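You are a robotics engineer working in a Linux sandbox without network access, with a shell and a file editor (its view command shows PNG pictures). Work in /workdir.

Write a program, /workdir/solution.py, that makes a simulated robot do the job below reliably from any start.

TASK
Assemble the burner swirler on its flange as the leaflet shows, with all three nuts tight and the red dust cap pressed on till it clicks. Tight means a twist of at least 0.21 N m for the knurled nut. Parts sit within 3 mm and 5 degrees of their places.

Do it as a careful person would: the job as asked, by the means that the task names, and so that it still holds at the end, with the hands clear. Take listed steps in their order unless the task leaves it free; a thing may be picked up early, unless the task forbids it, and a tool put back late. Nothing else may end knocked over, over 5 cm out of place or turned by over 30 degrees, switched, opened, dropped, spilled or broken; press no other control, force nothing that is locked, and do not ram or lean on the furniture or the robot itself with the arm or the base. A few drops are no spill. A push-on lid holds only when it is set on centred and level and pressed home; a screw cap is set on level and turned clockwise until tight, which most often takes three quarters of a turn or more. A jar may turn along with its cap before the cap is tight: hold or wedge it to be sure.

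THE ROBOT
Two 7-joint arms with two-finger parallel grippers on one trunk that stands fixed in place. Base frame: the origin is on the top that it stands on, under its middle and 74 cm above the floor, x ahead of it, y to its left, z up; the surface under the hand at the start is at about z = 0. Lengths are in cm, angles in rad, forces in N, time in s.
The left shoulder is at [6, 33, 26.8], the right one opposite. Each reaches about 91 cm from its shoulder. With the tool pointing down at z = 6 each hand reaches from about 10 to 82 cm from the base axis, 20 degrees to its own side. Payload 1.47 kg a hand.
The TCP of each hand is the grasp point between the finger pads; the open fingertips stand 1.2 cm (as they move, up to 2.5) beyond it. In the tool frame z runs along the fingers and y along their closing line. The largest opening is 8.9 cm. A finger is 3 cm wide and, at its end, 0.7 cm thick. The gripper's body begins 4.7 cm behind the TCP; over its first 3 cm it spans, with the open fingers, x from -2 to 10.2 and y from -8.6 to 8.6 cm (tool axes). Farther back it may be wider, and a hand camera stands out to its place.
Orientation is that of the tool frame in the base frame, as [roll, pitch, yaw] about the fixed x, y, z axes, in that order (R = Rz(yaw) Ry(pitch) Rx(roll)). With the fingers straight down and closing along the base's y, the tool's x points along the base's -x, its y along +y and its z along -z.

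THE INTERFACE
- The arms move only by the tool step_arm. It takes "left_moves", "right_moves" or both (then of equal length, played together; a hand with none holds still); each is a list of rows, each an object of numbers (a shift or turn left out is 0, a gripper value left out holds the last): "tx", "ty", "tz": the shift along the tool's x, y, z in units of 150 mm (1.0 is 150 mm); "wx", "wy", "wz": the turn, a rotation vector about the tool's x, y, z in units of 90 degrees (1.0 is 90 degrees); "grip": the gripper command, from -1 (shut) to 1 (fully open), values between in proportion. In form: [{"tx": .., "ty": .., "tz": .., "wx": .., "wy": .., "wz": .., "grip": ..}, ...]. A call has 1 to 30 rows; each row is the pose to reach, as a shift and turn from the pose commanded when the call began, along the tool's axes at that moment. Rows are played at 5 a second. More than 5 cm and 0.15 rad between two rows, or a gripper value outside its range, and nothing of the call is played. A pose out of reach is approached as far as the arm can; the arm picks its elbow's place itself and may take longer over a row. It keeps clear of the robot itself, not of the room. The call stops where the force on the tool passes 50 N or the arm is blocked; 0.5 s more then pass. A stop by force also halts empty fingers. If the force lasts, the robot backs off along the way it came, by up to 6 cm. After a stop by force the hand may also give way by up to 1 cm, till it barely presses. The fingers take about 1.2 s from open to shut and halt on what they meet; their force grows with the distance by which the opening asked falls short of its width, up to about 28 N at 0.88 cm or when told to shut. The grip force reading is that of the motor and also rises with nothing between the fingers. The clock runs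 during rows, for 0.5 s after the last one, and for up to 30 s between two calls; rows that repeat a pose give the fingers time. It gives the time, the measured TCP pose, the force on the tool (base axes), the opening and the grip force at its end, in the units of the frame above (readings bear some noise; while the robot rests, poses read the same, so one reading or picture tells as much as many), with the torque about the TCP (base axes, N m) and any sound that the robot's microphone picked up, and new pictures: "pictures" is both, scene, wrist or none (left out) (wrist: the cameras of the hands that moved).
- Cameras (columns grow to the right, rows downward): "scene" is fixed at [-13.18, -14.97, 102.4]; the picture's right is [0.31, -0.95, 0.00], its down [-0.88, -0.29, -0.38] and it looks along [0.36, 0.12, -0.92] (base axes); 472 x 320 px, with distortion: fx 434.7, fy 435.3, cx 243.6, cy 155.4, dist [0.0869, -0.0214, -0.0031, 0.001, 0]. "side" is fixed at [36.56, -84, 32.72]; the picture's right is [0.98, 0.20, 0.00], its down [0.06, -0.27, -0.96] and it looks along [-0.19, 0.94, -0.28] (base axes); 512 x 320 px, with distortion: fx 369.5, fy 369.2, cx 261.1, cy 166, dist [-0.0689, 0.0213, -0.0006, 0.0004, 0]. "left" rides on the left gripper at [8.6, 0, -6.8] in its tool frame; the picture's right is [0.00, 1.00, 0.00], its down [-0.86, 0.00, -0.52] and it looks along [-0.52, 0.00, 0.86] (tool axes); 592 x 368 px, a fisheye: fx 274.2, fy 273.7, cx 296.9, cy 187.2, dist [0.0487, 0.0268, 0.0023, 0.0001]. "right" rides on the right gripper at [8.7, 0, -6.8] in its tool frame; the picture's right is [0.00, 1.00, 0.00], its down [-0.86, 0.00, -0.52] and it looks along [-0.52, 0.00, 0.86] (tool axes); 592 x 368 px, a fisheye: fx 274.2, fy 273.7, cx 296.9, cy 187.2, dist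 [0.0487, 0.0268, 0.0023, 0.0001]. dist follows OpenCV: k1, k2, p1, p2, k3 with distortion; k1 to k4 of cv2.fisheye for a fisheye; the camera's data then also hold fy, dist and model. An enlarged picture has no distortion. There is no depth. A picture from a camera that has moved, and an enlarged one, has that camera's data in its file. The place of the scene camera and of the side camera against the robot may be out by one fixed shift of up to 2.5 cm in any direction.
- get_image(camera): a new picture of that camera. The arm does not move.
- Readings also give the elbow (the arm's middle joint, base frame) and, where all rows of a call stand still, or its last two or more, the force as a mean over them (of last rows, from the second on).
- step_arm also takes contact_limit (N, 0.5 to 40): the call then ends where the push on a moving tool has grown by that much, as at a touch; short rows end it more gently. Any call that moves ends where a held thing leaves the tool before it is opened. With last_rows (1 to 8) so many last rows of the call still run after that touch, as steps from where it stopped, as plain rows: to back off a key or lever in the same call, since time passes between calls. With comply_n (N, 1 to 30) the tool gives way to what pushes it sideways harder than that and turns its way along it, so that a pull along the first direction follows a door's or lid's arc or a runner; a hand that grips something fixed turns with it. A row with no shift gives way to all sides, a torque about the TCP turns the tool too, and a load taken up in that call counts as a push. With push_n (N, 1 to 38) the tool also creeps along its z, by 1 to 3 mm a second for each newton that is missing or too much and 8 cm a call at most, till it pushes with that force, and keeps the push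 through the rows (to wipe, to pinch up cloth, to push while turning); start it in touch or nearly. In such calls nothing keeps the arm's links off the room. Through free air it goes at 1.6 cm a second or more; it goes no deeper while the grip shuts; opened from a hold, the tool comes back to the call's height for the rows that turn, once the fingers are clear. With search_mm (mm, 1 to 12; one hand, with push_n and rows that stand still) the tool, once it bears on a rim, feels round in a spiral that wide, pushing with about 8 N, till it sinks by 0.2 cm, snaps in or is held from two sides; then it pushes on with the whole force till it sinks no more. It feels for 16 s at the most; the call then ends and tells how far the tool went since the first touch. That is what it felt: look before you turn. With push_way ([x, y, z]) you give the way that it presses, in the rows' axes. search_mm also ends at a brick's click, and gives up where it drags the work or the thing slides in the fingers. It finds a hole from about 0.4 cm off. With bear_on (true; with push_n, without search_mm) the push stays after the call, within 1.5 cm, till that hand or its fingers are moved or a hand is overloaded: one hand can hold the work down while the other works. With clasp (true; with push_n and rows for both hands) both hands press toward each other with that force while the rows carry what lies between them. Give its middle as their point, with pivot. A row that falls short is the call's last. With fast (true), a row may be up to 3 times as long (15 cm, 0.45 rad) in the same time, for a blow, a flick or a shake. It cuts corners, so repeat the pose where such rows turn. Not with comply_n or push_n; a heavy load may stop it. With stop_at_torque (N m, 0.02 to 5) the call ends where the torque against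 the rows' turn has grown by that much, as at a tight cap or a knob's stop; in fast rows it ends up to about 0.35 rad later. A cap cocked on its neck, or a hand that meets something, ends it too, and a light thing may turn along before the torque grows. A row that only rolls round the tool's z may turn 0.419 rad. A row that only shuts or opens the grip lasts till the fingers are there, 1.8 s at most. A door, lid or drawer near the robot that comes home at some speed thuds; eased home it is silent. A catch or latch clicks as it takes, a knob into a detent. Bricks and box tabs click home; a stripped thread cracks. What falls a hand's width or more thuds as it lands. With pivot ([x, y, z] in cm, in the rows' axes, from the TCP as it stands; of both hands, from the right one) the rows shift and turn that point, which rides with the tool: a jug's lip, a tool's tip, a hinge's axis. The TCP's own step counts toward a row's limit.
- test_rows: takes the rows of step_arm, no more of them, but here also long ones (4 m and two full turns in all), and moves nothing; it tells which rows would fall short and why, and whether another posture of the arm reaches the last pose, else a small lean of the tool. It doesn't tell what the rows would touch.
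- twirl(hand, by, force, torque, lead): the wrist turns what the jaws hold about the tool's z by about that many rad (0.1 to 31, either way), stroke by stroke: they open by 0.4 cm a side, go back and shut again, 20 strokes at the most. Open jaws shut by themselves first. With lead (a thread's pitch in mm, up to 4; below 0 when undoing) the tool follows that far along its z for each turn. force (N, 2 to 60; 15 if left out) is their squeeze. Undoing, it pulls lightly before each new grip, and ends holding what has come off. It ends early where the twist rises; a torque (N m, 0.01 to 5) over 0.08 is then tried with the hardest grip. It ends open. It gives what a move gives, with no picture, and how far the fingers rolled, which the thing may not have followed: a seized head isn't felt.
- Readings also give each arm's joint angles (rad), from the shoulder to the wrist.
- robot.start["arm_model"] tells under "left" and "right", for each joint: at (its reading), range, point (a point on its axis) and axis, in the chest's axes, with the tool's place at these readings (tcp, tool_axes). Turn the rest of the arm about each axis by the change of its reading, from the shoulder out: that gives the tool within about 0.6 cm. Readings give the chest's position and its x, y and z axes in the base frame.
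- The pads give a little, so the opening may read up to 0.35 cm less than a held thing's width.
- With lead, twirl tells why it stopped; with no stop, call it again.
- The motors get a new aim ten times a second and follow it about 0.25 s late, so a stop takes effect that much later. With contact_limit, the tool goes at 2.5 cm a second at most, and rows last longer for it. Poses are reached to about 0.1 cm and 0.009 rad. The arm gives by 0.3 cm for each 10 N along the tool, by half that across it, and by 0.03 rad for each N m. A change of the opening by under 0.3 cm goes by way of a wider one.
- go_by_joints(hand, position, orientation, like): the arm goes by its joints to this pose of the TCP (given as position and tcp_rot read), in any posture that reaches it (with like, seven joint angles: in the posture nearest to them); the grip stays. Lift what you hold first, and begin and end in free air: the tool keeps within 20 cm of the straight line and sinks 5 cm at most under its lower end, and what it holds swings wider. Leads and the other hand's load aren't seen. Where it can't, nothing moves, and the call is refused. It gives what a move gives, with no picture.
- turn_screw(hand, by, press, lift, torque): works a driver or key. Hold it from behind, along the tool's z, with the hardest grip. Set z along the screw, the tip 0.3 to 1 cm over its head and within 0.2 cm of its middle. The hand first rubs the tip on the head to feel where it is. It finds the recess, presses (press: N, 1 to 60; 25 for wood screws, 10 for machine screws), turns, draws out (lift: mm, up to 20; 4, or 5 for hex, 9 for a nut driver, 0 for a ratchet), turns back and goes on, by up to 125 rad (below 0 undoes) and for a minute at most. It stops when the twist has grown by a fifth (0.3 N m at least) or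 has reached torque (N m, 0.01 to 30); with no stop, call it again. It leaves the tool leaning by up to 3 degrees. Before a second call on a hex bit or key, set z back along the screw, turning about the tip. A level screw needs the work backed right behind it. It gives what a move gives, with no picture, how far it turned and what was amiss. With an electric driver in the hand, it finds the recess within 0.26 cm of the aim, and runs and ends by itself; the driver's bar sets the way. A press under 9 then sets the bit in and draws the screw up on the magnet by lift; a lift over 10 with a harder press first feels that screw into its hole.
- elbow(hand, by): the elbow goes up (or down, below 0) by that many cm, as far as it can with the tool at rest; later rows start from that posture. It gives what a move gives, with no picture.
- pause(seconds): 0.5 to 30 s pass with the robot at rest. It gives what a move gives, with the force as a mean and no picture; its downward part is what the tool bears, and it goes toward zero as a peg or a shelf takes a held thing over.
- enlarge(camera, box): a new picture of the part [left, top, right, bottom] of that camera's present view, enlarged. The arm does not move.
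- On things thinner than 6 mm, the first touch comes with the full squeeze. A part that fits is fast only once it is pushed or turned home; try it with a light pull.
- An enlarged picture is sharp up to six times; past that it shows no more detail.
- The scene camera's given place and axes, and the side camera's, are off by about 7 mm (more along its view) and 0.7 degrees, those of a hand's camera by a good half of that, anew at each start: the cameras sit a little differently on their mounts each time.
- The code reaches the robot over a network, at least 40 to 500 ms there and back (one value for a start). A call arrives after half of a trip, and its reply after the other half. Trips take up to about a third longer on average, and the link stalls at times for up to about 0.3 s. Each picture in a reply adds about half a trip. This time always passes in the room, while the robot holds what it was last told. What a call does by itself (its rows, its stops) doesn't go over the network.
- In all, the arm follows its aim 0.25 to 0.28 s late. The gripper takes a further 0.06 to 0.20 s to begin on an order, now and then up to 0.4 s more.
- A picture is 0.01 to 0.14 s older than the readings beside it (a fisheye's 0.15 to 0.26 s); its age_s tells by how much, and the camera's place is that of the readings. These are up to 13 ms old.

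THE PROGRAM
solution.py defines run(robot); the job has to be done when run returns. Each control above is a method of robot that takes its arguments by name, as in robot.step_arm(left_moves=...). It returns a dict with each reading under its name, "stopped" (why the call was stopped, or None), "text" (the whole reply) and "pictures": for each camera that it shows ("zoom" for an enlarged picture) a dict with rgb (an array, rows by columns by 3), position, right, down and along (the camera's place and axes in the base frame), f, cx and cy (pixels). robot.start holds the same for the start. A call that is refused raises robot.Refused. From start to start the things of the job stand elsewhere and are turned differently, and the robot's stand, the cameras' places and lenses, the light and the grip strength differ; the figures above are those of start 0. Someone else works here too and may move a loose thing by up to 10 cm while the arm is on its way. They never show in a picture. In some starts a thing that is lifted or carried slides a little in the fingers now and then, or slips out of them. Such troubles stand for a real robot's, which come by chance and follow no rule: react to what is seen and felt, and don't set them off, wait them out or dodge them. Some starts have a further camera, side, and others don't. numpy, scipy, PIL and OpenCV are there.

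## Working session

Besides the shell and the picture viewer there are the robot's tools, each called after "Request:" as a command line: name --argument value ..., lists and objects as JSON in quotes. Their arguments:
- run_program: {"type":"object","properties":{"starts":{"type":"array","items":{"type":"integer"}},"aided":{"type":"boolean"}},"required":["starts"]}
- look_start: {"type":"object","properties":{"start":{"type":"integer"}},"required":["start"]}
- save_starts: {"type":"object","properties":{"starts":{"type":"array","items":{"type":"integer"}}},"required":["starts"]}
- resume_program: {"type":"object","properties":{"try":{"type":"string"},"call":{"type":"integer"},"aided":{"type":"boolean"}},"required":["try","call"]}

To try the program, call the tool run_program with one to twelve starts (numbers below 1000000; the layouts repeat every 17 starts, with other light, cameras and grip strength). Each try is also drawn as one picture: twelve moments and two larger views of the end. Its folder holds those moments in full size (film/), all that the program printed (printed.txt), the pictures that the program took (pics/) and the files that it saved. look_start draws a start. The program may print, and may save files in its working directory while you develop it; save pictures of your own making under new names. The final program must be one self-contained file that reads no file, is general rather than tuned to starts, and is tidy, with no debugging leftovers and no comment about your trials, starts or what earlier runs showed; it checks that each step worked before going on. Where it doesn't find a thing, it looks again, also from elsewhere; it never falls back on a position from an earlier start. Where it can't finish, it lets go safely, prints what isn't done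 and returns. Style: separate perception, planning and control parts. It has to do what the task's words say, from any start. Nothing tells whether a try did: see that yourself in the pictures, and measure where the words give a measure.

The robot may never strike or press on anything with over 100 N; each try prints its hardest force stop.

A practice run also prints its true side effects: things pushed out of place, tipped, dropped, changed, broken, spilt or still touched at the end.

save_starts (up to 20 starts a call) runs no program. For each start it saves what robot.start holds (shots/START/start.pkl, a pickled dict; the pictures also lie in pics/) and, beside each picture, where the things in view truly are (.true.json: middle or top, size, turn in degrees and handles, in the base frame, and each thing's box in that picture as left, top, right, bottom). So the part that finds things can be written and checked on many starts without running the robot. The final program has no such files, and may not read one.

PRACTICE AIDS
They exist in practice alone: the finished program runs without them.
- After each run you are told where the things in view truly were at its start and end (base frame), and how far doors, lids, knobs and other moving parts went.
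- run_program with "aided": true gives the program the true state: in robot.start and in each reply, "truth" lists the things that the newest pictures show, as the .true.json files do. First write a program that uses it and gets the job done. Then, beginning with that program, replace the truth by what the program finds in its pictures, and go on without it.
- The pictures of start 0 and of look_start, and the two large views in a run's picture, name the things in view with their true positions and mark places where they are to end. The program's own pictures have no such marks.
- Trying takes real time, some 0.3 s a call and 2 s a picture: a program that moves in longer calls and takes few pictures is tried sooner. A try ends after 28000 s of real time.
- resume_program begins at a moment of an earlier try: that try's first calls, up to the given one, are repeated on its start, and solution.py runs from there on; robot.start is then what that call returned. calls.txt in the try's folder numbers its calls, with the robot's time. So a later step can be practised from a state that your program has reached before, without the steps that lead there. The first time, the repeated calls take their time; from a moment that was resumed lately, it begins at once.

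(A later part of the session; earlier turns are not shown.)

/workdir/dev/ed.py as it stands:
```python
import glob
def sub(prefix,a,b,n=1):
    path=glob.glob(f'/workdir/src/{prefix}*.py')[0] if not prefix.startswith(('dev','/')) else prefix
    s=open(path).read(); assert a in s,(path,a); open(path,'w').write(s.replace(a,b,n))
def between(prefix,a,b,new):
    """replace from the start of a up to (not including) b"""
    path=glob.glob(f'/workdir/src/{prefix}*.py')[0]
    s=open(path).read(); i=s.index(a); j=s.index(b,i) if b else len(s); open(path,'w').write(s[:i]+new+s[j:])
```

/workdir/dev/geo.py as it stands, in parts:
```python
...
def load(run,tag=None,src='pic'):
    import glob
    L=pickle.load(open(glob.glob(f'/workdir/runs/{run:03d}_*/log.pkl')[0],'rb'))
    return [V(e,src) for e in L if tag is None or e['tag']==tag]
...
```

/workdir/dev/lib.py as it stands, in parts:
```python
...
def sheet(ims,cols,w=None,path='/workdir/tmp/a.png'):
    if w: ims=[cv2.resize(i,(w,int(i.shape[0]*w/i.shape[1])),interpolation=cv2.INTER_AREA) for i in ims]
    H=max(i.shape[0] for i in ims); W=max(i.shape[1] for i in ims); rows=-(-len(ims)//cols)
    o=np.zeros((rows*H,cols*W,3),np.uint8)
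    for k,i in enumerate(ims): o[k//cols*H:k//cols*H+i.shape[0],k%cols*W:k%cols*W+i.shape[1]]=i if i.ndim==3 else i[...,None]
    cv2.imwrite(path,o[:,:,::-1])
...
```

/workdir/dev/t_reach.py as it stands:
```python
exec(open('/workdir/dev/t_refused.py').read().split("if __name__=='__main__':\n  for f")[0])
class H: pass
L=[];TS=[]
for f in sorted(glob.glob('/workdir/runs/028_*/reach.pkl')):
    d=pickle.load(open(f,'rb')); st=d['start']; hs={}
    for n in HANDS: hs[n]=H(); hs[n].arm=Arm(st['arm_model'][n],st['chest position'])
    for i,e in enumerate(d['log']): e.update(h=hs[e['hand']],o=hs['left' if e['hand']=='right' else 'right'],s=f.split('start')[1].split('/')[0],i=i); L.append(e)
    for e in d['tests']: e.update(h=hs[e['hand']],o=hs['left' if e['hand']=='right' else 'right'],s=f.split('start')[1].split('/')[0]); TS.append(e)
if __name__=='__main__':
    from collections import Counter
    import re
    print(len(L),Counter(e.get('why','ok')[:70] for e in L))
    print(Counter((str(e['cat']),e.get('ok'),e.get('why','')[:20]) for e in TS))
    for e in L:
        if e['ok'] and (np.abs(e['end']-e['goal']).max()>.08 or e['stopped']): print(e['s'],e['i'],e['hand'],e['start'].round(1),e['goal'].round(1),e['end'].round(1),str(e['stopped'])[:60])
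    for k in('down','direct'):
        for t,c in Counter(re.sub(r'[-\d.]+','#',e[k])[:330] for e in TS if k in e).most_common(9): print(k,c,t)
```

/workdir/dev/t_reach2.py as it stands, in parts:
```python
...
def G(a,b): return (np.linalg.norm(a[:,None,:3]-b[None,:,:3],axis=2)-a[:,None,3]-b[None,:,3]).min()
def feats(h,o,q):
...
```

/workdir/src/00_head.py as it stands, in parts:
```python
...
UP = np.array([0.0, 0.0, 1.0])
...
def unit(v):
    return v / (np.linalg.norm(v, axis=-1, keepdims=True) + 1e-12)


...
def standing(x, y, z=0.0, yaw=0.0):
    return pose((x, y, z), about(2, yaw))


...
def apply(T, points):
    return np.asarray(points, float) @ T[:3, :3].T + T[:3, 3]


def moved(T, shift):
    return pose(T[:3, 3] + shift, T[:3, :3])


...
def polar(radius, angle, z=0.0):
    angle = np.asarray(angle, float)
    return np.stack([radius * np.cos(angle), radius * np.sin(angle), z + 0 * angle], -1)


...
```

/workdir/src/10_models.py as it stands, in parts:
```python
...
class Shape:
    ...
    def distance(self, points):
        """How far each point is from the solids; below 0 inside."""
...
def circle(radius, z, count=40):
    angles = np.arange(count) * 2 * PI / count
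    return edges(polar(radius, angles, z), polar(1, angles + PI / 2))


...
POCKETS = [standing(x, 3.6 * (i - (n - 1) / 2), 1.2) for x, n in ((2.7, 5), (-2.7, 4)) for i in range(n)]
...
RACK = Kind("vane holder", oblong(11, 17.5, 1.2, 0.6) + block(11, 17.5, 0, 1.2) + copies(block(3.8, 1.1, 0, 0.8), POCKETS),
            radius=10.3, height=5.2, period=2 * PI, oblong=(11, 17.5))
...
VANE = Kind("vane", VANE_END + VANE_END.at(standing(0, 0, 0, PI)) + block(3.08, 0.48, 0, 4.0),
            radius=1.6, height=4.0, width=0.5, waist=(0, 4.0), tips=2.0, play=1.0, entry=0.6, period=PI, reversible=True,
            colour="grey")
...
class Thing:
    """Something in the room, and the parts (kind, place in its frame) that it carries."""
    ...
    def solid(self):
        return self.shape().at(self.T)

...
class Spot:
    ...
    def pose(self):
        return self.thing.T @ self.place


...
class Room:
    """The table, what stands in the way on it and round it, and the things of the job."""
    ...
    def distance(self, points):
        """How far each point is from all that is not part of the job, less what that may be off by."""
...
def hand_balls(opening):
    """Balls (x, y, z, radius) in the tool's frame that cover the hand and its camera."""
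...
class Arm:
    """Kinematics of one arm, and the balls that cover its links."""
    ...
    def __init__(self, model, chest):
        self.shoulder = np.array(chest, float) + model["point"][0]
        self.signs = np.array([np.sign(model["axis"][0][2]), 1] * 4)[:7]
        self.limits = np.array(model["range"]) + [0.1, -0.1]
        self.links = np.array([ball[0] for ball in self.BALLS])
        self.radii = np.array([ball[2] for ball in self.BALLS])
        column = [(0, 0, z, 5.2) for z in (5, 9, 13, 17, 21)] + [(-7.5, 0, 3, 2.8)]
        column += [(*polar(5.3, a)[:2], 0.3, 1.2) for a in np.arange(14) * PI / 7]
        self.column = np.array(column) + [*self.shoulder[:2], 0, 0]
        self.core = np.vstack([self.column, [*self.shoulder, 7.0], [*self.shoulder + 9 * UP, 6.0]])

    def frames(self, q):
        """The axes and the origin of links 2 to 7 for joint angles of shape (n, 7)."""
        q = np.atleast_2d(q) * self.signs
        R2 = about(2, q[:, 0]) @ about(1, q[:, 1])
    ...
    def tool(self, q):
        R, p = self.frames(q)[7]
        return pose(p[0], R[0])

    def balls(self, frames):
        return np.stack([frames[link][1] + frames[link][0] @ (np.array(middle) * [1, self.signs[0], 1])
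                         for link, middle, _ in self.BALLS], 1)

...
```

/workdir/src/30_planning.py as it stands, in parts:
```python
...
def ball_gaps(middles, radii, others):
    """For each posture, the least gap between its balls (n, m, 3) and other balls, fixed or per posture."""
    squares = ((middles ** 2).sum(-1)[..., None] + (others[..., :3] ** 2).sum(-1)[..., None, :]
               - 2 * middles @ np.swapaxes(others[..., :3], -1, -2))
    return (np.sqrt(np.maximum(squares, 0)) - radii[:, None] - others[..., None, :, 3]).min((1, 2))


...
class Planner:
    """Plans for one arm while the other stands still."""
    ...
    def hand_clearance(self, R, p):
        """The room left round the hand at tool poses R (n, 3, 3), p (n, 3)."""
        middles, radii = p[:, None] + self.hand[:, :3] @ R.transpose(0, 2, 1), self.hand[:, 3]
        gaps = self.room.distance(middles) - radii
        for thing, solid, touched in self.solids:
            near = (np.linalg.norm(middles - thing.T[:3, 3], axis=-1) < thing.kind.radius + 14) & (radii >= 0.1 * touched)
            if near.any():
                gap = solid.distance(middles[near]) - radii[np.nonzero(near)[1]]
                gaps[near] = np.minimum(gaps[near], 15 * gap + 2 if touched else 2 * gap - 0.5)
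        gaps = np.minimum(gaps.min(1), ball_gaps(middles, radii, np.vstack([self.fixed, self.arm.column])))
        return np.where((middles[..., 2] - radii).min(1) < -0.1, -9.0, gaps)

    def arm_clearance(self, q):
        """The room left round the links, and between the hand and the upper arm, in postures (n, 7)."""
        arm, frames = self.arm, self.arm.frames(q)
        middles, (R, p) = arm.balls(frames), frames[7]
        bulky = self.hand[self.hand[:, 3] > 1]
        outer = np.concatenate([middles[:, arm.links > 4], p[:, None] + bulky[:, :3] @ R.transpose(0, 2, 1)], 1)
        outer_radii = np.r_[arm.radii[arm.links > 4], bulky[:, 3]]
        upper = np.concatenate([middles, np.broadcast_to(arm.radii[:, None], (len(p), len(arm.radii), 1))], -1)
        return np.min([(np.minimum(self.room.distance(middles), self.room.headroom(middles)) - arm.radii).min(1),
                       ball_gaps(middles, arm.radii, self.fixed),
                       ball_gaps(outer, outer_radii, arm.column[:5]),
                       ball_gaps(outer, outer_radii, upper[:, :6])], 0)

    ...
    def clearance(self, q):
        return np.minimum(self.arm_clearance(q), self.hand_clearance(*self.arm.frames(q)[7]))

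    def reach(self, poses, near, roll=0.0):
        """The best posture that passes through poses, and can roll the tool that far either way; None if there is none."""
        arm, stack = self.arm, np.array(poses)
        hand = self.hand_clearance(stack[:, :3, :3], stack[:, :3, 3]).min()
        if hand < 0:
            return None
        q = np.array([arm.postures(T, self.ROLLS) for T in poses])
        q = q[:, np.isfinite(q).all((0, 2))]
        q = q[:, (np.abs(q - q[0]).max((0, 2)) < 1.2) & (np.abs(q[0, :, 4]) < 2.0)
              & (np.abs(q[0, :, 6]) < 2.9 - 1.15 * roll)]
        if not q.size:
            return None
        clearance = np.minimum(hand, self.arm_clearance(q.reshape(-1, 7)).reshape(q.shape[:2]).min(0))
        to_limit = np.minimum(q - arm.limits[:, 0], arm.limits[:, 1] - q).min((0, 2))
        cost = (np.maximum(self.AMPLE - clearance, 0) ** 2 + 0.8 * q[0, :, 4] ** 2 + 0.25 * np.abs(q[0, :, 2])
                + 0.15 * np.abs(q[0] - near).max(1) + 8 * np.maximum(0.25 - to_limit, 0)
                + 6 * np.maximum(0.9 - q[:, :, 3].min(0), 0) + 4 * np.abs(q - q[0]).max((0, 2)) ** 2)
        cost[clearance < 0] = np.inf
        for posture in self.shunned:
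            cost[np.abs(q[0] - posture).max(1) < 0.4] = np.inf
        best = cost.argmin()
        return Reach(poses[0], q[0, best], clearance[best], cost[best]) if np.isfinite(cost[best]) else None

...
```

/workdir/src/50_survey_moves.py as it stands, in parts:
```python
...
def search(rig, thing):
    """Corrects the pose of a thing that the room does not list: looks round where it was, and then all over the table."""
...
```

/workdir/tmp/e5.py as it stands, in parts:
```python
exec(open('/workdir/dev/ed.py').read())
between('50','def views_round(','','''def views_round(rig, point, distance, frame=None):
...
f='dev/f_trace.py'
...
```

```bash
cd /workdir; cat > dev/t_bound.py <<'EOF'
import pickle,re,numpy as np,itertools
B=pickle.load(open('/workdir/runs/029_start15/bound.pkl','rb'))
def parse(t):
    m=re.search(r'row 3: (.*?); short by ([\d.]+) cm and ([\d.]+)',t)
    if not m or 'row 2' in t or 'row 1' in t: return None
    return 5+float(m[2]),m[1],float(m[3])
if __name__=='__main__':
  print(B[2]['text']); 
  for k,g in itertools.groupby(B,lambda e:(e['hand'][0],e['base'],e['az'],round(np.degrees(e['turn'])),e['opening'])):
    g=list(g); f=lambda e:(lambda p:'  -- ' if not p else '%4.1f%s'%(p[0],' ' if 'body' in p[1] else 'o' if 'other' in p[1] else '*'))(parse(e['text']))
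    print('%s b%d az%4.1f t%3d w%.1f'%k,'|',' '.join(f(e) for e in g if e['z']<3),'|',' '.join(f(e) for e in g if e['z']>3))
EOF
python3 dev/t_bound.py
```

```text
right hand would fall short: row 3 (row 3: joint 4 at its end (1 is at the shoulder); short by 6.0 cm and 0.0 rad; no clear posture reaches the last pose from here)
r b1 az 0.2 t  0 w3.6 | 17.9* 11.0*  9.7   9.7  10.1  11.0  | 15.6* 11.8  10.6  11.3  11.2  11.0 
r b1 az 0.2 t  0 w8.9 | 17.9* 11.0*  8.4   8.3   8.7   8.6  | 
r b1 az 0.2 t 90 w3.6 | 17.9* 13.9* 11.8  11.9  11.7  11.5  | 15.6* 12.4  12.1  12.0  11.8  11.1 
r b1 az 0.2 t150 w3.6 | 19.7  13.4* 11.0  11.2  11.7  11.4  | 15.6* 12.2* 11.8  12.1  11.8  11.3 
r b1 az 0.2 t180 w3.6 | 19.6  15.2  12.5   9.7  10.1  11.0  | 18.2  15.0  11.9  11.3  11.2  11.0 
r b1 az 0.2 t180 w8.9 | 19.6  15.2  12.5   9.4   8.7   8.7  | 
r b1 az 0.2 t210 w3.6 | 19.7* 13.8* 11.0  11.1  11.5  11.4  | 19.5  13.0  11.6  11.9  11.7  11.1 
r b1 az 0.2 t270 w3.6 | 17.9* 13.9* 11.7  11.9  11.7  11.5  | 15.6* 12.4  11.9  12.0  11.8  11.3 
l b1 az 0.2 t  0 w3.6 | 12.9  10.4o  9.7   9.7    --    --  | 12.8  10.1o 10.8  11.3    --    -- 
l b1 az 0.2 t  0 w8.9 | 12.9  10.4o  8.4   8.3    --    --  | 
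l b1 az 0.2 t 90 w3.6 | 16.9o 13.6  11.8  11.9    --    --  | 16.0o 12.4  12.0  12.1    --    -- 
l b1 az 0.2 t150 w3.6 | 15.8  12.3  11.0  11.2    --    --  | 15.0o 12.5o 11.8  12.1    --    -- 
l b1 az 0.2 t180 w3.6 | 18.1  15.4  12.4   9.7    --    --  | 18.2  14.9o 11.9o 11.3    --    -- 
l b1 az 0.2 t180 w8.9 | 18.1  15.4  12.4   9.4    --    --  | 
l b1 az 0.2 t270 w3.6 | 15.4  13.6  11.8  11.9    --    --  | 15.1o 12.4  12.0  12.1    --    -- 
l b1 az 1.2 t  0 w3.6 | 11.7o  9.5   8.8   8.7   9.2  10.1  | 12.3o  9.5o 10.0  10.2  10.2  10.2 
l b1 az 1.2 t  0 w8.9 | 11.7o  9.5   8.2   8.1   8.4   8.2  | 
l b1 az 1.2 t 90 w3.6 | 14.1  12.6  10.6  10.7  10.6  10.5  | 13.2  11.6  11.0  11.0  10.7  10.1 
l b1 az 1.2 t150 w3.6 | 15.3  12.6  10.0  10.3  10.8  10.5  | 15.3  12.5  10.8  10.9  10.8  10.3 
l b1 az 1.2 t180 w3.6 | 17.2  14.5  11.5   8.7   9.2  10.1  | 17.2  14.9o 11.9o 10.2  10.2  10.2 
l b1 az 1.2 t180 w8.9 | 17.2  14.5  11.5   8.5   8.4   8.2  | 
l b1 az 1.2 t210 w3.6 | 15.8  12.6  10.3   9.5  10.2  10.0  | 15.6  12.8o 10.3o 10.3  10.1   9.8 
l b1 az 1.2 t270 w3.6 | 14.1  12.6  10.6  10.7  10.6  10.5  | 13.1  11.6  10.9  10.9  10.7  10.1 
l b0 az-1.1 t  0 w3.6 | 18.0* 11.0*  8.9   9.0   9.4  10.4  | 15.5*  9.8  10.2  10.5  10.5  10.4 
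l b0 az-1.1 t  0 w8.9 | 18.0* 11.0*  8.3   8.2   8.6   8.6  | 
l b0 az-1.1 t 90 w3.6 | 18.0* 13.8* 10.8  11.0  10.9  10.6  | 15.5* 11.7  11.0  11.1  11.0  10.4 
l b0 az-1.1 t150 w3.6 | 19.8* 14.1  10.5   9.8  10.5  10.3  | 19.3  12.6  10.3  10.5  10.5  10.0 
l b0 az-1.1 t180 w3.6 |   --  14.7  13.1   9.0   9.4  10.4  |   --  14.9  11.7  10.5  10.5  10.4 
l b0 az-1.1 t180 w8.9 |   --  14.7  13.1   8.8   8.6   8.6  | 
l b0 az-1.1 t210 w3.6 | 19.7  13.3  10.1  10.5  10.9  10.6  | 15.4* 12.5* 10.9  11.1  10.9  10.5 
l b0 az-1.1 t270 w3.6 | 18.0* 14.1* 10.9  11.0  10.9  10.6  | 15.5* 12.0  11.0  11.1  11.0  10.2 
r b0 az-1.1 t  0 w3.6 | 11.8o  9.6   8.9   9.0   9.4  10.4  | 12.3o  9.5o 10.2  10.5  10.5  10.4 
r b0 az-1.1 t  0 w8.9 | 11.8o  9.6   8.3   8.2   8.5   8.6  | 
r b0 az-1.1 t 90 w3.6 | 14.3  12.9  10.8  10.9  10.9  10.6  | 13.3  11.7  11.0  11.1  11.0  10.4 
r b0 az-1.1 t150 w3.6 | 15.9  12.8  10.5   9.7  10.5  10.3  | 15.6  12.6  10.3  10.5  10.5  10.0 
r b0 az-1.1 t180 w3.6 | 17.2  14.7  11.5   9.0   9.4  10.4  | 17.2  14.9o 11.7o 10.5  10.5  10.4 
r b0 az-1.1 t180 w8.9 | 17.2  14.7  11.5   8.6   8.5   8.6  | 
r b0 az-1.1 t210 w3.6 | 15.1  12.7  10.0  10.5  10.9  10.6  | 15.0  12.9o 10.9o 11.1  10.9  10.5 
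r b0 az-1.1 t270 w3.6 | 14.3  12.9  10.8  10.9  10.9  10.6  | 13.2  11.7  11.0  11.1  11.0  10.4 
l b0 az-2.0 t  0 w3.6 | 18.1* 11.5    --    --    --    --  | 15.3* 10.4    --    --    --    -- 
l b0 az-2.0 t  0 w8.9 | 18.1* 11.5    --    --    --    --  | 
l b0 az-2.0 t 90 w3.6 | 18.1* 13.5    --    --    --    --  | 15.3* 12.5    --    --    --    -- 
l b0 az-2.0 t150 w3.6 | 19.8* 14.3*   --    --    --    --  | 19.3  12.9    --    --    --    -- 
l b0 az-2.0 t180 w3.6 |   --  15.4    --    --    --    --  | 19.7  15.1    --    --    --    -- 
l b0 az-2.0 t180 w8.9 |   --  15.4    --    --    --    --  | 
l b0 az-2.0 t210 w3.6 | 19.7  14.3*   --    --    --    --  | 15.8  13.4    --    --    --    -- 
l b0 az-2.0 t270 w3.6 | 18.1* 14.3    --    --    --    --  | 15.3* 12.6    --    --    --    -- 
```

```bash
cd /workdir; cat > dev/t_bound2.py <<'EOF'
exec(open('/workdir/dev/t_reach2.py').read().split("if __name__=='__main__':\n  rows")[0])
exec(open('/workdir/dev/t_bound.py').read().split("if __name__")[0])
S=[]
for e in B:
    p=parse(e['text'])
    if not p or 'body' not in p[1] or p[0]>19 or p[2]>.02: continue
    T=pose(polar(p[0],e['az'],e['z']),e['R']); hb=np.vstack([hand_balls(e['opening']),[(0,0,-z,4.4) for z in(12.7,16.7,20.7)]]); S.append((e,np.c_[apply(T,hb[:,:3]),hb[:,3]],p[0]))
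def keep(x):
    zs=np.linspace(x[2],24,12); return np.c_[np.full(12,x[0])+x[3]*(zs-x[2]),np.zeros(12),zs,np.full(12,x[1])+x[4]*(zs-x[2])]
res=lambda x:np.array([G(b,keep(x)) for e,b,r in S])
x=least_squares(res,[1,7.5,6,0,0],loss='soft_l1',f_scale=.15).x; r=res(x); print(x,len(S),np.percentile(r,[0,5,25,50,75,95,100]))
for (e,b,rr),g in zip(S,r):
    if abs(g)>.6:
        k=keep(x); D=np.linalg.norm(b[:,None,:3]-k[None,:,:3],axis=2)-b[:,None,3]-k[None,:,3]; i=np.unravel_index(D.argmin(),D.shape)[0]
        print(e['hand'][0],e['base'],e['az'],'t%d l%d z%.0f w%.0f r%.1f gap %.1f ball'%(np.degrees(e['turn']),np.degrees(e['lean']),e['z'],e['opening'],rr,g),i%23 if i<46 else i,end=' | ')
EOF
OMP_NUM_THREADS=1 python3 dev/t_bound2.py | cut -c1-3500
```

```text
[ 1.72  7.27  6.08 -0.3  -0.16] 332 [-1.42 -0.94 -0.21 -0.    0.17  0.89  2.95]
r 1 0.17 t0 l14 z8 w4 r11.8 gap 1.0 ball 0 | r 1 0.17 t180 l0 z8 w4 r18.2 gap 1.1 ball 14 | r 1 0.17 t180 l14 z3 w4 r15.2 gap -0.9 ball 14 | r 1 0.17 t180 l14 z8 w4 r15.0 gap 1.2 ball 14 | r 1 0.17 t180 l29 z8 w4 r11.9 gap 0.7 ball 1 | r 1 0.17 t180 l14 z3 w9 r15.2 gap -0.9 ball 14 | r 1 0.17 t210 l14 z8 w4 r13.0 gap 1.2 ball 6 | l 1 0.17 t0 l0 z3 w4 r12.9 gap -0.6 ball 15 | l 1 0.17 t0 l0 z8 w4 r12.8 gap 1.6 ball 10 | l 1 0.17 t0 l0 z3 w9 r12.9 gap -0.6 ball 15 | l 1 0.17 t150 l0 z3 w4 r15.8 gap -0.8 ball 14 | l 1 0.17 t150 l14 z3 w4 r12.3 gap -1.1 ball 14 | l 1 0.17 t180 l0 z3 w4 r18.1 gap -1.3 ball 14 | l 1 0.17 t180 l0 z8 w4 r18.2 gap 1.1 ball 14 | l 1 0.17 t180 l14 z3 w4 r15.4 gap -0.7 ball 14 | l 1 0.17 t180 l0 z3 w9 r18.1 gap -1.3 ball 14 | l 1 0.17 t180 l14 z3 w9 r15.4 gap -0.7 ball 14 | l 1 1.2 t0 l14 z3 w4 r9.5 gap -0.7 ball 15 | l 1 1.2 t0 l14 z3 w9 r9.5 gap -0.7 ball 15 | l 1 1.2 t90 l14 z8 w4 r11.6 gap 0.7 ball 4 | l 1 1.2 t180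 l0 z3 w4 r17.2 gap -1.3 ball 14 | l 1 1.2 t180 l14 z3 w4 r14.5 gap -1.2 ball 14 | l 1 1.2 t180 l29 z3 w4 r11.5 gap -1.0 ball 14 | l 1 1.2 t180 l0 z3 w9 r17.2 gap -1.3 ball 14 | l 1 1.2 t180 l14 z3 w9 r14.5 gap -1.2 ball 14 | l 1 1.2 t180 l29 z3 w9 r11.5 gap -1.0 ball 14 | l 1 1.2 t180 l45 z3 w9 r8.5 gap -0.8 ball 14 | l 1 1.2 t210 l0 z3 w4 r15.8 gap -0.8 ball 14 | l 1 1.2 t210 l0 z8 w4 r15.6 gap 1.0 ball 14 | l 1 1.2 t210 l14 z3 w4 r12.6 gap -0.9 ball 14 | l 1 1.2 t270 l14 z8 w4 r11.6 gap 0.7 ball 9 | l 0 -1.1 t90 l14 z8 w4 r11.7 gap 0.6 ball 4 | l 0 -1.1 t150 l14 z8 w4 r12.6 gap 1.2 ball 14 | l 0 -1.1 t180 l14 z3 w4 r14.7 gap -1.0 ball 14 | l 0 -1.1 t180 l14 z8 w4 r14.9 gap 0.8 ball 14 | l 0 -1.1 t180 l29 z8 w4 r11.7 gap 0.9 ball 14 | l 0 -1.1 t180 l14 z3 w9 r14.7 gap -1.0 ball 14 | l 0 -1.1 t270 l14 z8 w4 r12.0 gap 0.9 ball 9 | r 0 -1.1 t0 l14 z3 w4 r9.6 gap -0.7 ball 10 | r 0 -1.1 t0 l14 z3 w9 r9.6 gap -0.7 ball 10 | r 0 -1.1 t90 l14 z3 w4 r12.9 gap 0.7 ball 7 | r 0 -1.1 t90 l14 z8 w4 r11.7 gap 0.6 ball 4 | r 0 -1.1 t150 l0 z3 w4 r15.9 gap -0.8 ball 14 | r 0 -1.1 t150 l0 z8 w4 r15.6 gap 1.1 ball 14 | r 0 -1.1 t150 l14 z3 w4 r12.8 gap -0.8 ball 14 | r 0 -1.1 t150 l14 z8 w4 r12.6 gap 1.2 ball 14 | r 0 -1.1 t180 l0 z3 w4 r17.2 gap -1.4 ball 14 | r 0 -1.1 t180 l14 z3 w4 r14.7 gap -1.0 ball 14 | r 0 -1.1 t180 l29 z3 w4 r11.5 gap -1.0 ball 14 | r 0 -1.1 t180 l0 z3 w9 r17.2 gap -1.4 ball 14 | r 0 -1.1 t180 l14 z3 w9 r14.7 gap -1.0 ball 14 | r 0 -1.1 t180 l29 z3 w9 r11.5 gap -1.0 ball 14 | r 0 -1.1 t180 l45 z3 w9 r8.6 gap -0.6 ball 14 | r 0 -1.1 t270 l14 z3 w4 r12.9 gap 0.7 ball 12 | r 0 -1.1 t270 l14 z8 w4 r11.7 gap 0.6 ball 9 | l 0 -2.0 t0 l14 z3 w4 r11.5 gap 1.4 ball 15 | l 0 -2.0 t0 l14 z3 w9 r11.5 gap 1.4 ball 15 | l 0 -2.0 t90 l14 z3 w4 r13.5 gap 2.2 ball 7 | l 0 -2.0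 t90 l14 z8 w4 r12.5 gap 1.3 ball 7 | l 0 -2.0 t150 l14 z8 w4 r12.9 gap 0.9 ball 14 | l 0 -2.0 t270 l14 z3 w4 r14.3 gap 2.9 ball 12 | l 0 -2.0 t270 l14 z8 w4 r12.6 gap 1.4 ball 12 | 
```

```bash
cd /workdir; cat > dev/t_bound2.py <<'EOF'
exec(open('/workdir/dev/t_reach2.py').read().split("if __name__=='__main__':\n  rows")[0])
exec(open('/workdir/dev/t_bound.py').read().split("if __name__")[0])
S=[]
def hb_of(T,w): hb=np.vstack([hand_balls(w),[(0,0,-z,4.4) for z in(12.7,16.7,20.7)]]); return np.c_[apply(T,hb[:,:3]),hb[:,3]]
for e in B:
    p=parse(e['text'])
    if not p or 'body' not in p[1] or p[0]>19 or p[2]>.02 or e['az']<-1.5 or e['hand'][0]=='lr'[e['base']] and e['lean']<.3: continue
    S.append((e,hb_of(pose(polar(p[0],e['az'],e['z']),e['R']),e['opening']),p[0]))
n=len(S[0][1]); r0=S[0][1][:,3]; grp=np.where(r0<1,0,1); grp[n-5:n-3]=2
def gaps(b,x):
    d=np.hypot(np.hypot(b[:,0]-x[0],b[:,1]),np.maximum(x[1]-b[:,2],0)); return d-b[:,3]-np.array(x[2:5])[grp]
res=lambda x:np.array([gaps(b,x).min() for e,b,r in S])
x=least_squares(res,[1.4,6,7.3,7,5.3],loss='soft_l1',f_scale=.3).x; r=res(x); print(x,len(S),np.percentile(r,[0,5,25,50,75,95,100]))
seen=set()
for (e,b,rr),g in zip(S,r):
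    k=(int(np.degrees(e['turn'])+.5),int(np.degrees(e['lean'])+.5),int(e['z']),int(e['opening']))
    if abs(g)>.45 and k not in seen: seen.add(k); print('az',e['az'],'t%d l%d z%d w%d'%k,'r%.1f gap %.1f b%d'%(rr,g,gaps(b,x).argmin()),end=' | ')
print()
rows=[]
for e in TS:
    if e['cat']=='pole' or not (e.get('ok') or e.get('why')=='enough'): continue
    c=(e['h'] if e['cat']=='own' else e['o']).arm.shoulder*[1,1,0]; T=moved(e['T'],-c); az=abs(np.arctan2(T[1,3],T[0,3]))
    rows.append((gaps(hb_of(T,4.3),x).min(),e['ok'],az))
rows=np.array(rows)
for front in(1,0):
  for a,b in zip([-9,-.5,0,.3,.6,1,1.5,2,3],[-.5,0,.3,.6,1,1.5,2,3,99]):
    m=(rows[:,0]>=a)&(rows[:,0]<b)&((rows[:,2]<1.4)==front); print('%.1f: %d/%d'%(a,(1-rows[m,1]).sum(),m.sum()),end='  ')
  print()
EOF
OMP_NUM_THREADS=1 python3 dev/t_bound2.py | cut -c1-2500
```

```text
[1.52 5.37 7.09 6.18 4.97] 302 [-1.14 -0.56 -0.16 -0.    0.16  0.99  1.7 ]
az 0.17 t0 l30 z2 w8 r8.4 gap -0.5 b15 | az 0.17 t90 l72 z8 w3 r11.1 gap -0.5 b21 | az 0.17 t180 l30 z8 w3 r11.9 gap -1.0 b37 | az 0.17 t180 l45 z2 w8 r9.4 gap -0.5 b37 | az 0.17 t0 l0 z2 w3 r12.9 gap -1.0 b15 | az 0.17 t0 l0 z8 w3 r12.8 gap -1.1 b15 | az 0.17 t0 l0 z2 w8 r12.9 gap -1.0 b15 | az 0.17 t90 l15 z2 w3 r13.6 gap 1.0 b30 | az 0.17 t150 l0 z2 w3 r15.8 gap 0.6 b37 | az 0.17 t180 l30 z2 w3 r12.4 gap -0.5 b37 | az 0.17 t180 l30 z2 w8 r12.4 gap -0.5 b37 | az 0.17 t270 l0 z2 w3 r15.4 gap 1.1 b12 | az 0.17 t270 l15 z2 w3 r13.6 gap 1.0 b12 | az 1.2 t0 l15 z2 w3 r9.5 gap -1.0 b15 | az 1.2 t0 l45 z2 w3 r8.7 gap -0.7 b0 | az 1.2 t0 l60 z2 w3 r9.2 gap -0.6 b0 | az 1.2 t0 l15 z2 w8 r9.5 gap -1.0 b15 | az 1.2 t90 l0 z2 w3 r14.1 gap 0.8 b30 | az 1.2 t150 l0 z8 w3 r15.3 gap 1.7 b37 | az 1.2 t150 l15 z2 w3 r12.6 gap 1.4 b37 | az 1.2 t150 l15 z8 w3 r12.5 gap 1.3 b37 |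 az 1.2 t180 l45 z2 w3 r8.7 gap -0.7 b24 | az 1.2 t180 l60 z2 w3 r9.2 gap -0.6 b24 | az 1.2 t210 l0 z2 w3 r15.8 gap 0.6 b37 | az 1.2 t270 l72 z8 w3 r10.1 gap -0.5 b6 | az -1.1 t210 l0 z8 w3 r15.0 gap 1.3 b37 | az -1.1 t210 l15 z2 w3 r12.7 gap 1.3 b37 | 
-9.0: 41/42  -0.5: 21/30  0.0: 5/12  0.3: 2/11  0.6: 0/23  1.0: 0/22  1.5: 0/23  2.0: 0/36  3.0: 1/95  
-9.0: 1/1  -0.5: 3/3  0.0: 2/4  0.3: 4/5  0.6: 1/6  1.0: 1/8  1.5: 3/11  2.0: 1/25  3.0: 5/74  
```

```bash
cd /workdir; cat > dev/t_knock.py <<'EOF'
exec(open('/workdir/dev/t_reach.py').read().split("if __name__=='__main__':\n    from")[0])
RK={'5':(22.6,41.3,25),'15':(35.8,40.8,-16),'9':(34.6,43.3,-6)}
for s,(x,y,a) in RK.items():
    sh=Thing(RACK,standing(x,y,0,np.radians(a)),[(VANE,p) for p in POCKETS]).solid(); out=[]
    for e in L:
        if e['s']!=s or not e['ok']: continue
        q=e['start']+(e['end']-e['start'])*np.linspace(0,1,40)[:,None]; arm=e['h'].arm; fr=arm.frames(q); R,p=fr[7]; hb=hand_balls(4.3)
        gh=sh.distance(p[:,None]+hb[:,:3]@R.transpose(0,2,1))-hb[:,3]; ga=sh.distance(arm.balls(fr))-arm.radii
        out.append((min(gh.min(),ga.min()),e,gh,ga))
    for g,e,gh,ga in sorted(out,key=lambda o:o[0])[:4]:
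        i=np.unravel_index(gh.argmin(),gh.shape); print(s,e['i'],e['hand'][0],'hand %.1f at %d ball %d arm %.1f'%(gh.min(),i[0],i[1],ga.min()),e['start'].round(1),e['end'].round(1))
EOF
OMP_NUM_THREADS=1 python3 dev/t_knock.py | cut -c1-200
```

```text
5 54 l hand 1.8 at 10 ball 19 arm 7.0 [ 1.1 -0.5 -0.7  2.8 -0.1  1.3 -2.6] [-0.2  0.7 -1.9  2.5 -0.1  1.9 -0.9]
5 131 l hand 2.0 at 34 ball 18 arm 10.7 [ 0.6 -1.2 -1.4  2.6 -0.7  2.  -2.5] [ 0.2 -1.5 -1.3  2.8 -1.   1.8 -2.3]
5 132 l hand 2.2 at 0 ball 21 arm 11.5 [ 0.2 -1.5 -1.3  2.8 -1.   1.8 -2.3] [ 0.2 -1.4 -1.1  2.8 -0.9  1.9 -2.4]
5 103 l hand 2.3 at 37 ball 21 arm 12.8 [-0.1  1.1 -1.8  2.5  0.9  2.1  2.9] [-0.1  1.2 -1.6  2.8  1.   2.   2.6]
15 90 l hand 1.3 at 4 ball 19 arm 8.0 [ 0.5 -0.5 -1.4  2.8 -0.3  1.2 -2.6] [ 1.5 -1.1 -0.9  2.8  2.3 -1.4  0.4]
15 291 l hand 1.9 at 9 ball 18 arm 12.1 [ 1.9 -0.4 -1.5  2.6  2.4 -1.4 -0.1] [-0.1 -0.9 -0.7  3.  -0.6  1.2  0.4]
15 99 l hand 2.2 at 22 ball 24 arm 10.3 [-0.1 -0.6 -0.8  3.  -1.   0.5 -1. ] [-0.6  0.5 -1.   3.  -1.9 -1.2 -0.4]
15 100 l hand 2.2 at 17 ball 24 arm 10.4 [-0.6  0.5 -1.   3.  -1.9 -1.2 -0.4] [-0.1 -0.6 -0.8  3.  -1.   0.5 -1. ]
9 109 l hand 1.9 at 39 ball 15 arm 5.3 [-1.6  0.6  1.5  2.4 -0.3  1.5 -2.6] [-1.6  0.5  1.4  2.6 -0.3  1.3 -2.6]
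9 110 l hand 1.9 at 0 ball 15 arm 5.3 [-1.6  0.5  1.4  2.6 -0.3  1.3 -2.6] [-1.6  0.6  1.5  2.4 -0.2  1.5 -2.6]
9 111 l hand 4.4 at 6 ball 1 arm 7.8 [-1.6  0.6  1.5  2.4 -0.2  1.5 -2.6] [ 0.4 -0.6  0.1  2.6  0.3  0.7 -1.1]
9 108 l hand 4.4 at 37 ball 19 arm 8.0 [-2.2 -1.6 -1.2  2.8 -0.9  2.3 -2.6] [-1.6  0.6  1.5  2.4 -0.3  1.5 -2.6]
```

View /workdir/runs/028_start5/film.png

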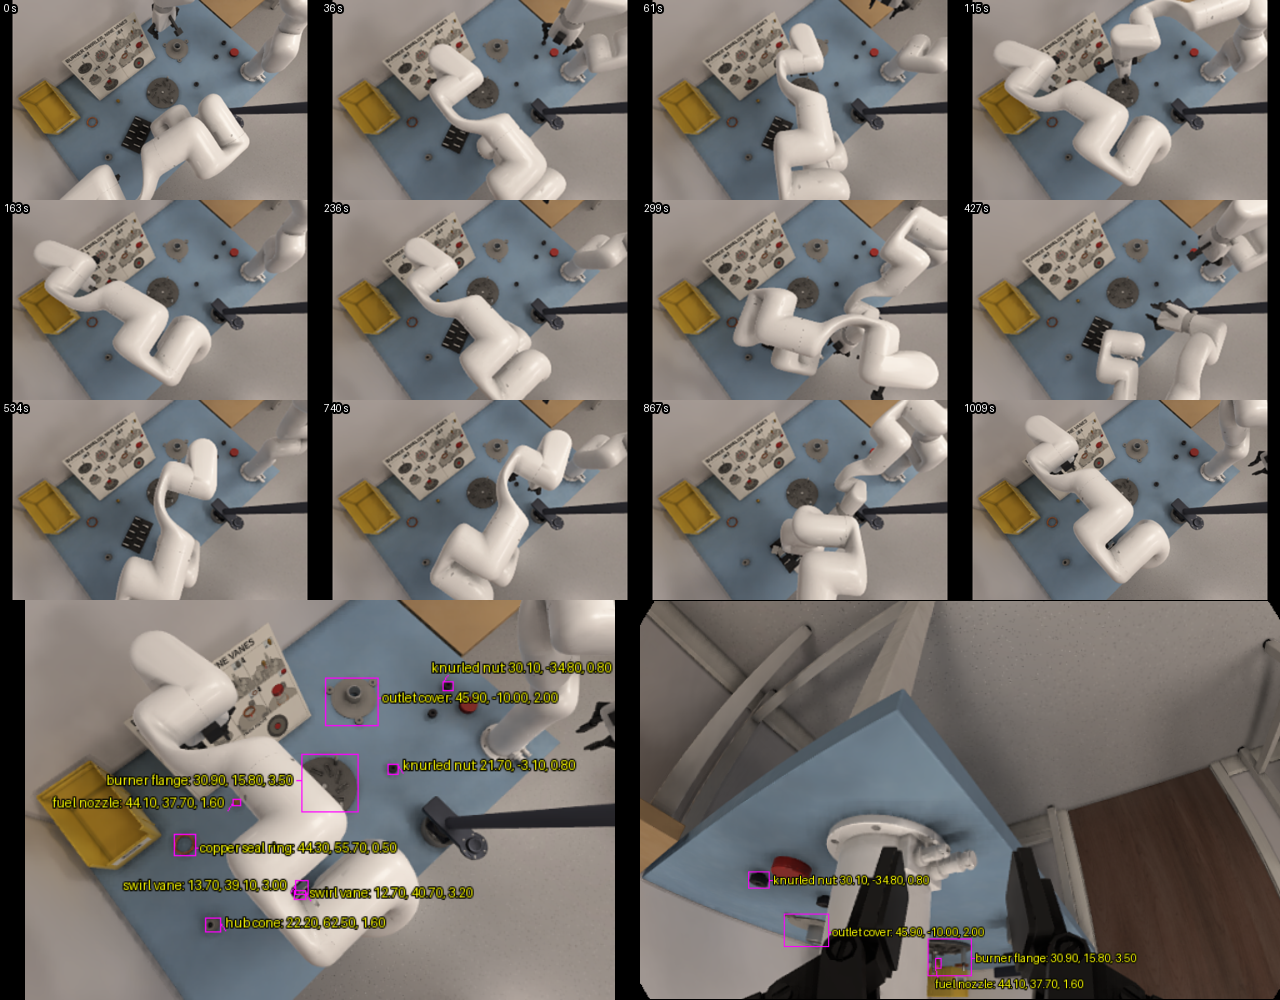

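```bash
cd /workdir; cat > dev/t_detour.py <<'EOF'
exec(open('/workdir/dev/t_reach.py').read().split("if __name__=='__main__':\n    from")[0])
for s in sorted({e['s'] for e in L}):
    c=[l.split() for l in open(f'/workdir/runs/028_start{s}/calls.txt')]; t=[float(x[1]) for x in c]
    idx=[i for i,x in enumerate(c) if x[3]=='go_by_joints']; E=[e for e in L if e['s']==s]; ok=[e for e in E if e['ok']]
    use=E if any('refus' in ' '.join(x) for x in c) else None
    print(s,len(idx),len(E),len(ok),c[-3:],file=sys.stderr) if s=='5' else 0
    for e,i in zip(E[::-1],idx[::-1]): e['dur']=t[i]-t[i-1]; e['t']=t[i]
def keep(balls,c):
    d=np.hypot(np.hypot(balls[...,0]-c[0]-1.5,balls[...,1]-c[1]),np.maximum(5.4-balls[...,2],0)+np.maximum(balls[...,2]-26,0)); return d
im=np.full((500,1400,3),255,np.uint8); out=[]
for e in L:
    if 'dur' not in e: continue
    end=e['end'] if e['ok'] else e['goal']
    q=e['start']+(end-e['start'])*np.linspace(0,1,40)[:,None]; arm=e['h'].arm; R,p=arm.frames(q)[7]; hb=hand_balls(4.3); K=np.where(hb[:,3]<1,7.1,6.2); K[-2:]=5
    b=p[:,None]+hb[:,:3]@R.transpose(0,2,1); e['keep']=min((keep(b,a.shoulder)-hb[:,3]-K).min() for a in(arm,e['o'].arm))
    u=unit(p[-1]-p[0]); w=p-p[0]; e['dev']=np.linalg.norm(w-np.clip(w@u,0,np.linalg.norm(p[-1]-p[0]))[:,None]*u,axis=1).max(); e['sink']=min(p[0,2],p[-1,2])-p[:,2].min()
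    e['dq']=np.abs(end-e['start']).max(); col=(255,0,0) if e['keep']<0 else (0,0,255) if e['dev']>20 else (255,160,0) if e['sink']>5 else (0,160,0)
    cv2.circle(im,(int(e['dq']*110)+700*(not e['ok']),int(490-e['dur']*35)),3,col,-1)
sheet([im],1)
for name,f in(('keep<0',lambda e:e['keep']<0),('dev>20',lambda e:e['dev']>20 and e['keep']>0),('sink>5',lambda e:e['sink']>5 and e['keep']>0),('rest',lambda e:e['keep']>=0 and e['dev']<=20 and e['sink']<=5)):
    g=[e for e in L if 'dur' in e and f(e)]; print(name,len(g),'refused',sum(not e['ok'] for e in g))
EOF
OMP_NUM_THREADS=1 python3 dev/t_detour.py | cut -c1-200
```

```text
keep<0 185 refused 132
dev>20 118 refused 37
sink>5 66 refused 8
rest 1259 refused 465 260 255 227 [['436', '1006.8', 's', 'go_by_joints'], ['437', '1007.2', 's', 'test_rows'], ['438', '1008.6', 's', 'pause']]
```

View /workdir/tmp/a.png

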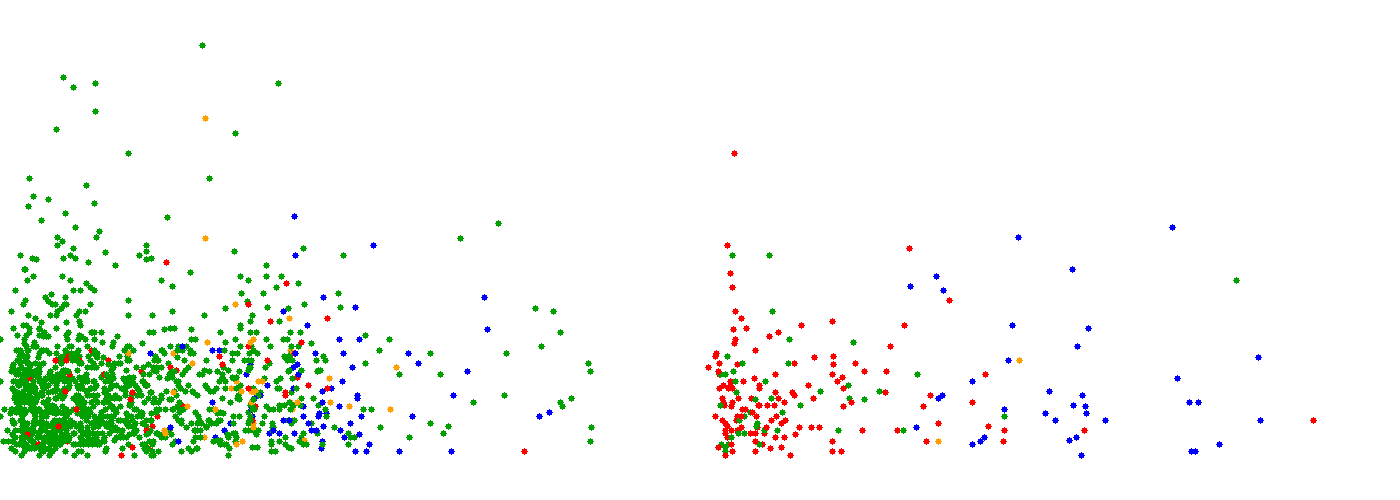

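```bash
cd /workdir; python3 - <<'EOF'
s=open('dev/t_detour.py').read()
s=s.replace("zip(E[::-1],idx[::-1])","zip(ok[::-1],idx[::-1])").replace("    if 'dur' not in e: continue\n","    e.setdefault('dur',0)\n").replace("int(e['dq']*110)+700*(not e['ok'])","int(e['dq']*230)").replace("e['dur']*35","e['dur']*50")
s+='''
for e in L:
    if e['ok'] and e['s']=='5' and 530<e.get('t',0)<880 and (e['keep']<0 or e['dev']>20 or e['sink']>5): print(e['i'],e['t'],e['hand'][0],'keep %.1f dev %.0f sink %.0f dq %.1f dur %.1f'%(e['keep'],e['dev'],e['sink'],e['dq'],e['dur']),e['h'].arm.tool(e['start'])[:3,3].round(0),e['h'].arm.tool(e['end'])[:3,3].round(0))
'''
open('dev/t_detour.py','w').write(s)
EOF
OMP_NUM_THREADS=1 python3 dev/t_detour.py 2>/dev/null | cut -c1-200
```

```text
keep<0 187 refused 133
dev>20 120 refused 37
sink>5 68 refused 8
rest 1283 refused 49
101 586.8 r keep 2.1 dev 24 sink 1 dq 2.6 dur 4.8 [-1. 21. 14.] [ 38. -33.  33.]
110 610.2 l keep 4.9 dev 21 sink 4 dq 2.4 dur 4.4 [-19.  46.  34.] [10. 51. 18.]
120 633.6 l keep -0.8 dev 3 sink 0 dq 1.0 dur 2.6 [ 9. 45. 28.] [16. 38. 12.]
122 640.2 l keep -0.7 dev 4 sink 0 dq 1.0 dur 3.5 [16. 38.  9.] [ 9. 45. 28.]
133 662.6 l keep 2.5 dev 31 sink 3 dq 3.3 dur 4.8 [13. 48. 12.] [-0. 46.  7.]
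135 669.2 l keep 2.8 dev 29 sink 3 dq 3.2 dur 6.0 [-0. 46.  7.] [14. 49. 13.]
156 723.8 l keep 11.6 dev 24 sink 1 dq 2.3 dur 3.7 [32. 25.  9.] [-1. 60. 13.]
157 729.0 l keep 1.9 dev 25 sink 0 dq 3.7 dur 5.2 [-1. 60. 13.] [ 4. 18. 12.]
160 740.1 l keep 2.6 dev 34 sink 10 dq 3.1 dur 6.1 [ 7. 18. 15.] [13.  6. 37.]
177 796.2 l keep 0.7 dev 7 sink 5 dq 1.6 dur 2.9 [ 15. -23.   8.] [ 14. -17.  12.]
194 845.8 l keep 2.4 dev 51 sink 0 dq 2.7 dur 5.4 [  8. -20.   9.] [-5. 52. 37.]
```

View /workdir/tmp/a.png

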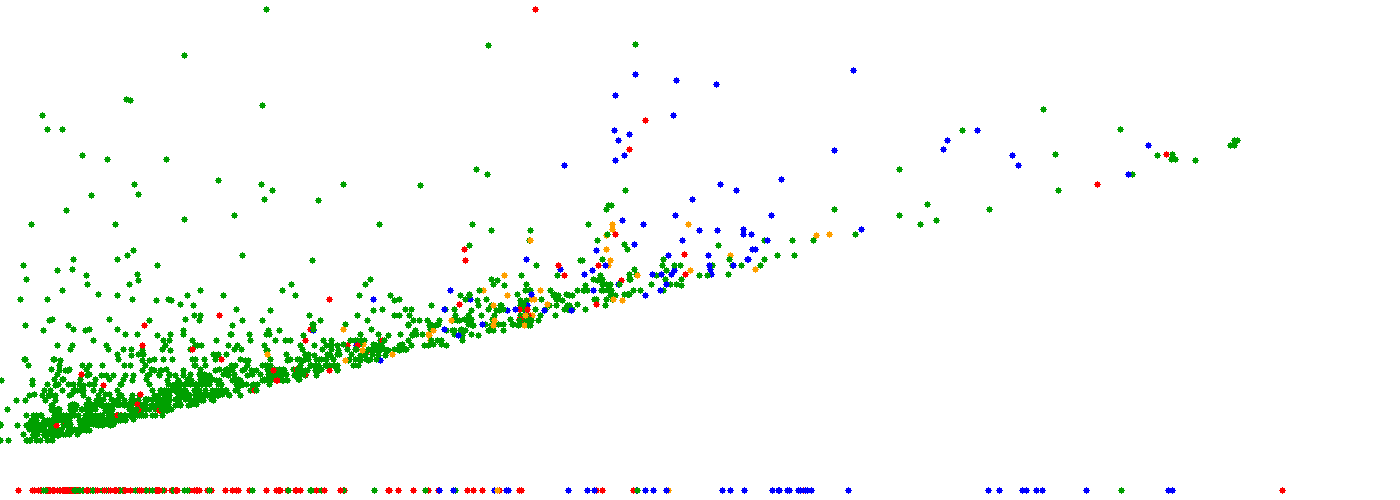

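```bash
cd /workdir; cp -r src tmp/src_027
cat > tmp/e.py <<'EOF'
exec(open('/workdir/dev/ed.py').read())
sub('10','''        self.core = np.vstack([self.column, [*self.shoulder, 7.0], [*self.shoulder + 9 * UP, 6.0]])
''','''        self.core = np.vstack([self.column, [*self.shoulder, 7.0], [*self.shoulder + 9 * UP, 6.0]])
        # The room round both columns that the robot keeps its hands out of.
        self.guard = np.array([(self.shoulder[0] + x, y * self.shoulder[1], z, 7.1)
                               for x in (-1.0, 1.5) for y in (-1, 1) for z in np.arange(5.4, 25, 2.7)])
''')
sub('30','''        gaps = np.minimum(gaps.min(1), ball_gaps(middles, radii, np.vstack([self.fixed, self.arm.column])))
''','''        gaps = np.min([gaps.min(1), ball_gaps(middles, radii, np.vstack([self.fixed, self.arm.column])),
                       4 * ball_gaps(middles, radii, self.arm.guard) - 0.4], 0)
''')
sub('30',"ball_gaps(outer, outer_radii, arm.column[:5]),","ball_gaps(outer, outer_radii, arm.guard),")
sub('30',"(np.abs(q[0, :, 4]) < 2.0)\n              & (","(np.abs(q[0, :, 4]) < 1.35) & (q[0, :, 5] > 0.1)\n              & (")
EOF
python3 tmp/e.py; cat > dev/t_reach4.py <<'EOF'
exec(open('/workdir/dev/t_reach2.py').read().split("if __name__=='__main__':\n  rows")[0])
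keep=[]
for e in TS:
    if not(e.get('ok') or e.get('why')=='enough'): continue
    P=Planner(e['h'].arm,Room(),e['o'].arm.core,4.3); q=e['q']
    if P.clearance(q[None])[0]<0 or abs(q[4])>1.35 or q[5]<.1: continue
    keep.append(e)
    if not e['ok']: print(e['cat'],e['T'][:3,3].round(0),q.round(1),' '.join('%s %.1f'%kv for kv in feats(e['h'],e['o'],q).items() if kv[1]<4),'|',e['direct'].split('row 1: ')[-1][:40],'noclear' if 'no clear' in e['direct'] else '')
print(len(keep))
EOF
OMP_NUM_THREADS=1 python3 dev/t_reach4.py | cut -c1-230
```

```text
other [-4. 26.  9.] [ 1.7  1.   0.4  1.  -0.7  1.7 -0.6] fing-oth 3.5 body-oth 3.8 l4-pole 2.9 | the arm would meet the robot's body; sho noclear
pole [ 8. -6. 10.] [-1.2  1.3  1.3  3.  -0.5  0.7 -1.6] fing-pole 0.1 body-pole 3.4 l6-up 1.9 l5-up 2.4 fold 1.7 | every row is in reach 
pole [10.  7.  7.] [ 0.8 -0.8  1.7  3.  -0.4  0.6  2.3] fing-pole 2.5 body-pole 0.1 l6-up 1.1 l5-up 1.7 fold 1.6 | every row is in reach 
own [-1. 21.  9.] [-2.2 -1.7 -1.3  2.9 -1.1  2.4 -2.8] body-own 3.2 l4-pole 3.6 fold 2.5 | the arm would meet the robot's body; sho 
pole [ 4. 11. 11.] [ 1.8 -0.5  0.2  2.9 -0.3  1.1 -0.7] body-pole 2.1 cam-pole 3.0 l6-pole 1.5 fold 2.9 | the arm would meet the robot's body; sho 
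pole [14. -0. 11.] [ 1.1 -0.2  0.1  2.7  0.5  0.8  1.2] fing-pole 1.7 body-pole 3.9 | the arm would meet the robot's body; sho 
pole [12.  5. 11.] [ 1.2 -0.5 -0.1  2.9  0.5  0.7  1.5] fing-pole 2.5 fold 2.5 | the arm would meet the robot's body; sho 
pole [11.  2. 10.] [ 1.5 -0.3 -0.1  2.8 -0.   0.7 -1. ] fing-pole 0.2 body-pole 0.8 cam-pole 1.7 | the arm would meet the robot's body; sho 
own [-2. 46.  9.] [ 1.6 -1.6  1.7  2.7  1.   2.6  2.5] body-own 3.4 cam-up 1.4 l5-up 3.9 | the arm would meet the robot's body; sho 
pole [ 7. -4.  6.] [ 0.7  0.4  0.6  2.2  0.1  1.1 -2.6] fing-pole 0.4 body-pole 1.2 cam-pole 1.1 | the arm would meet the robot's body; sho noclear
376
```

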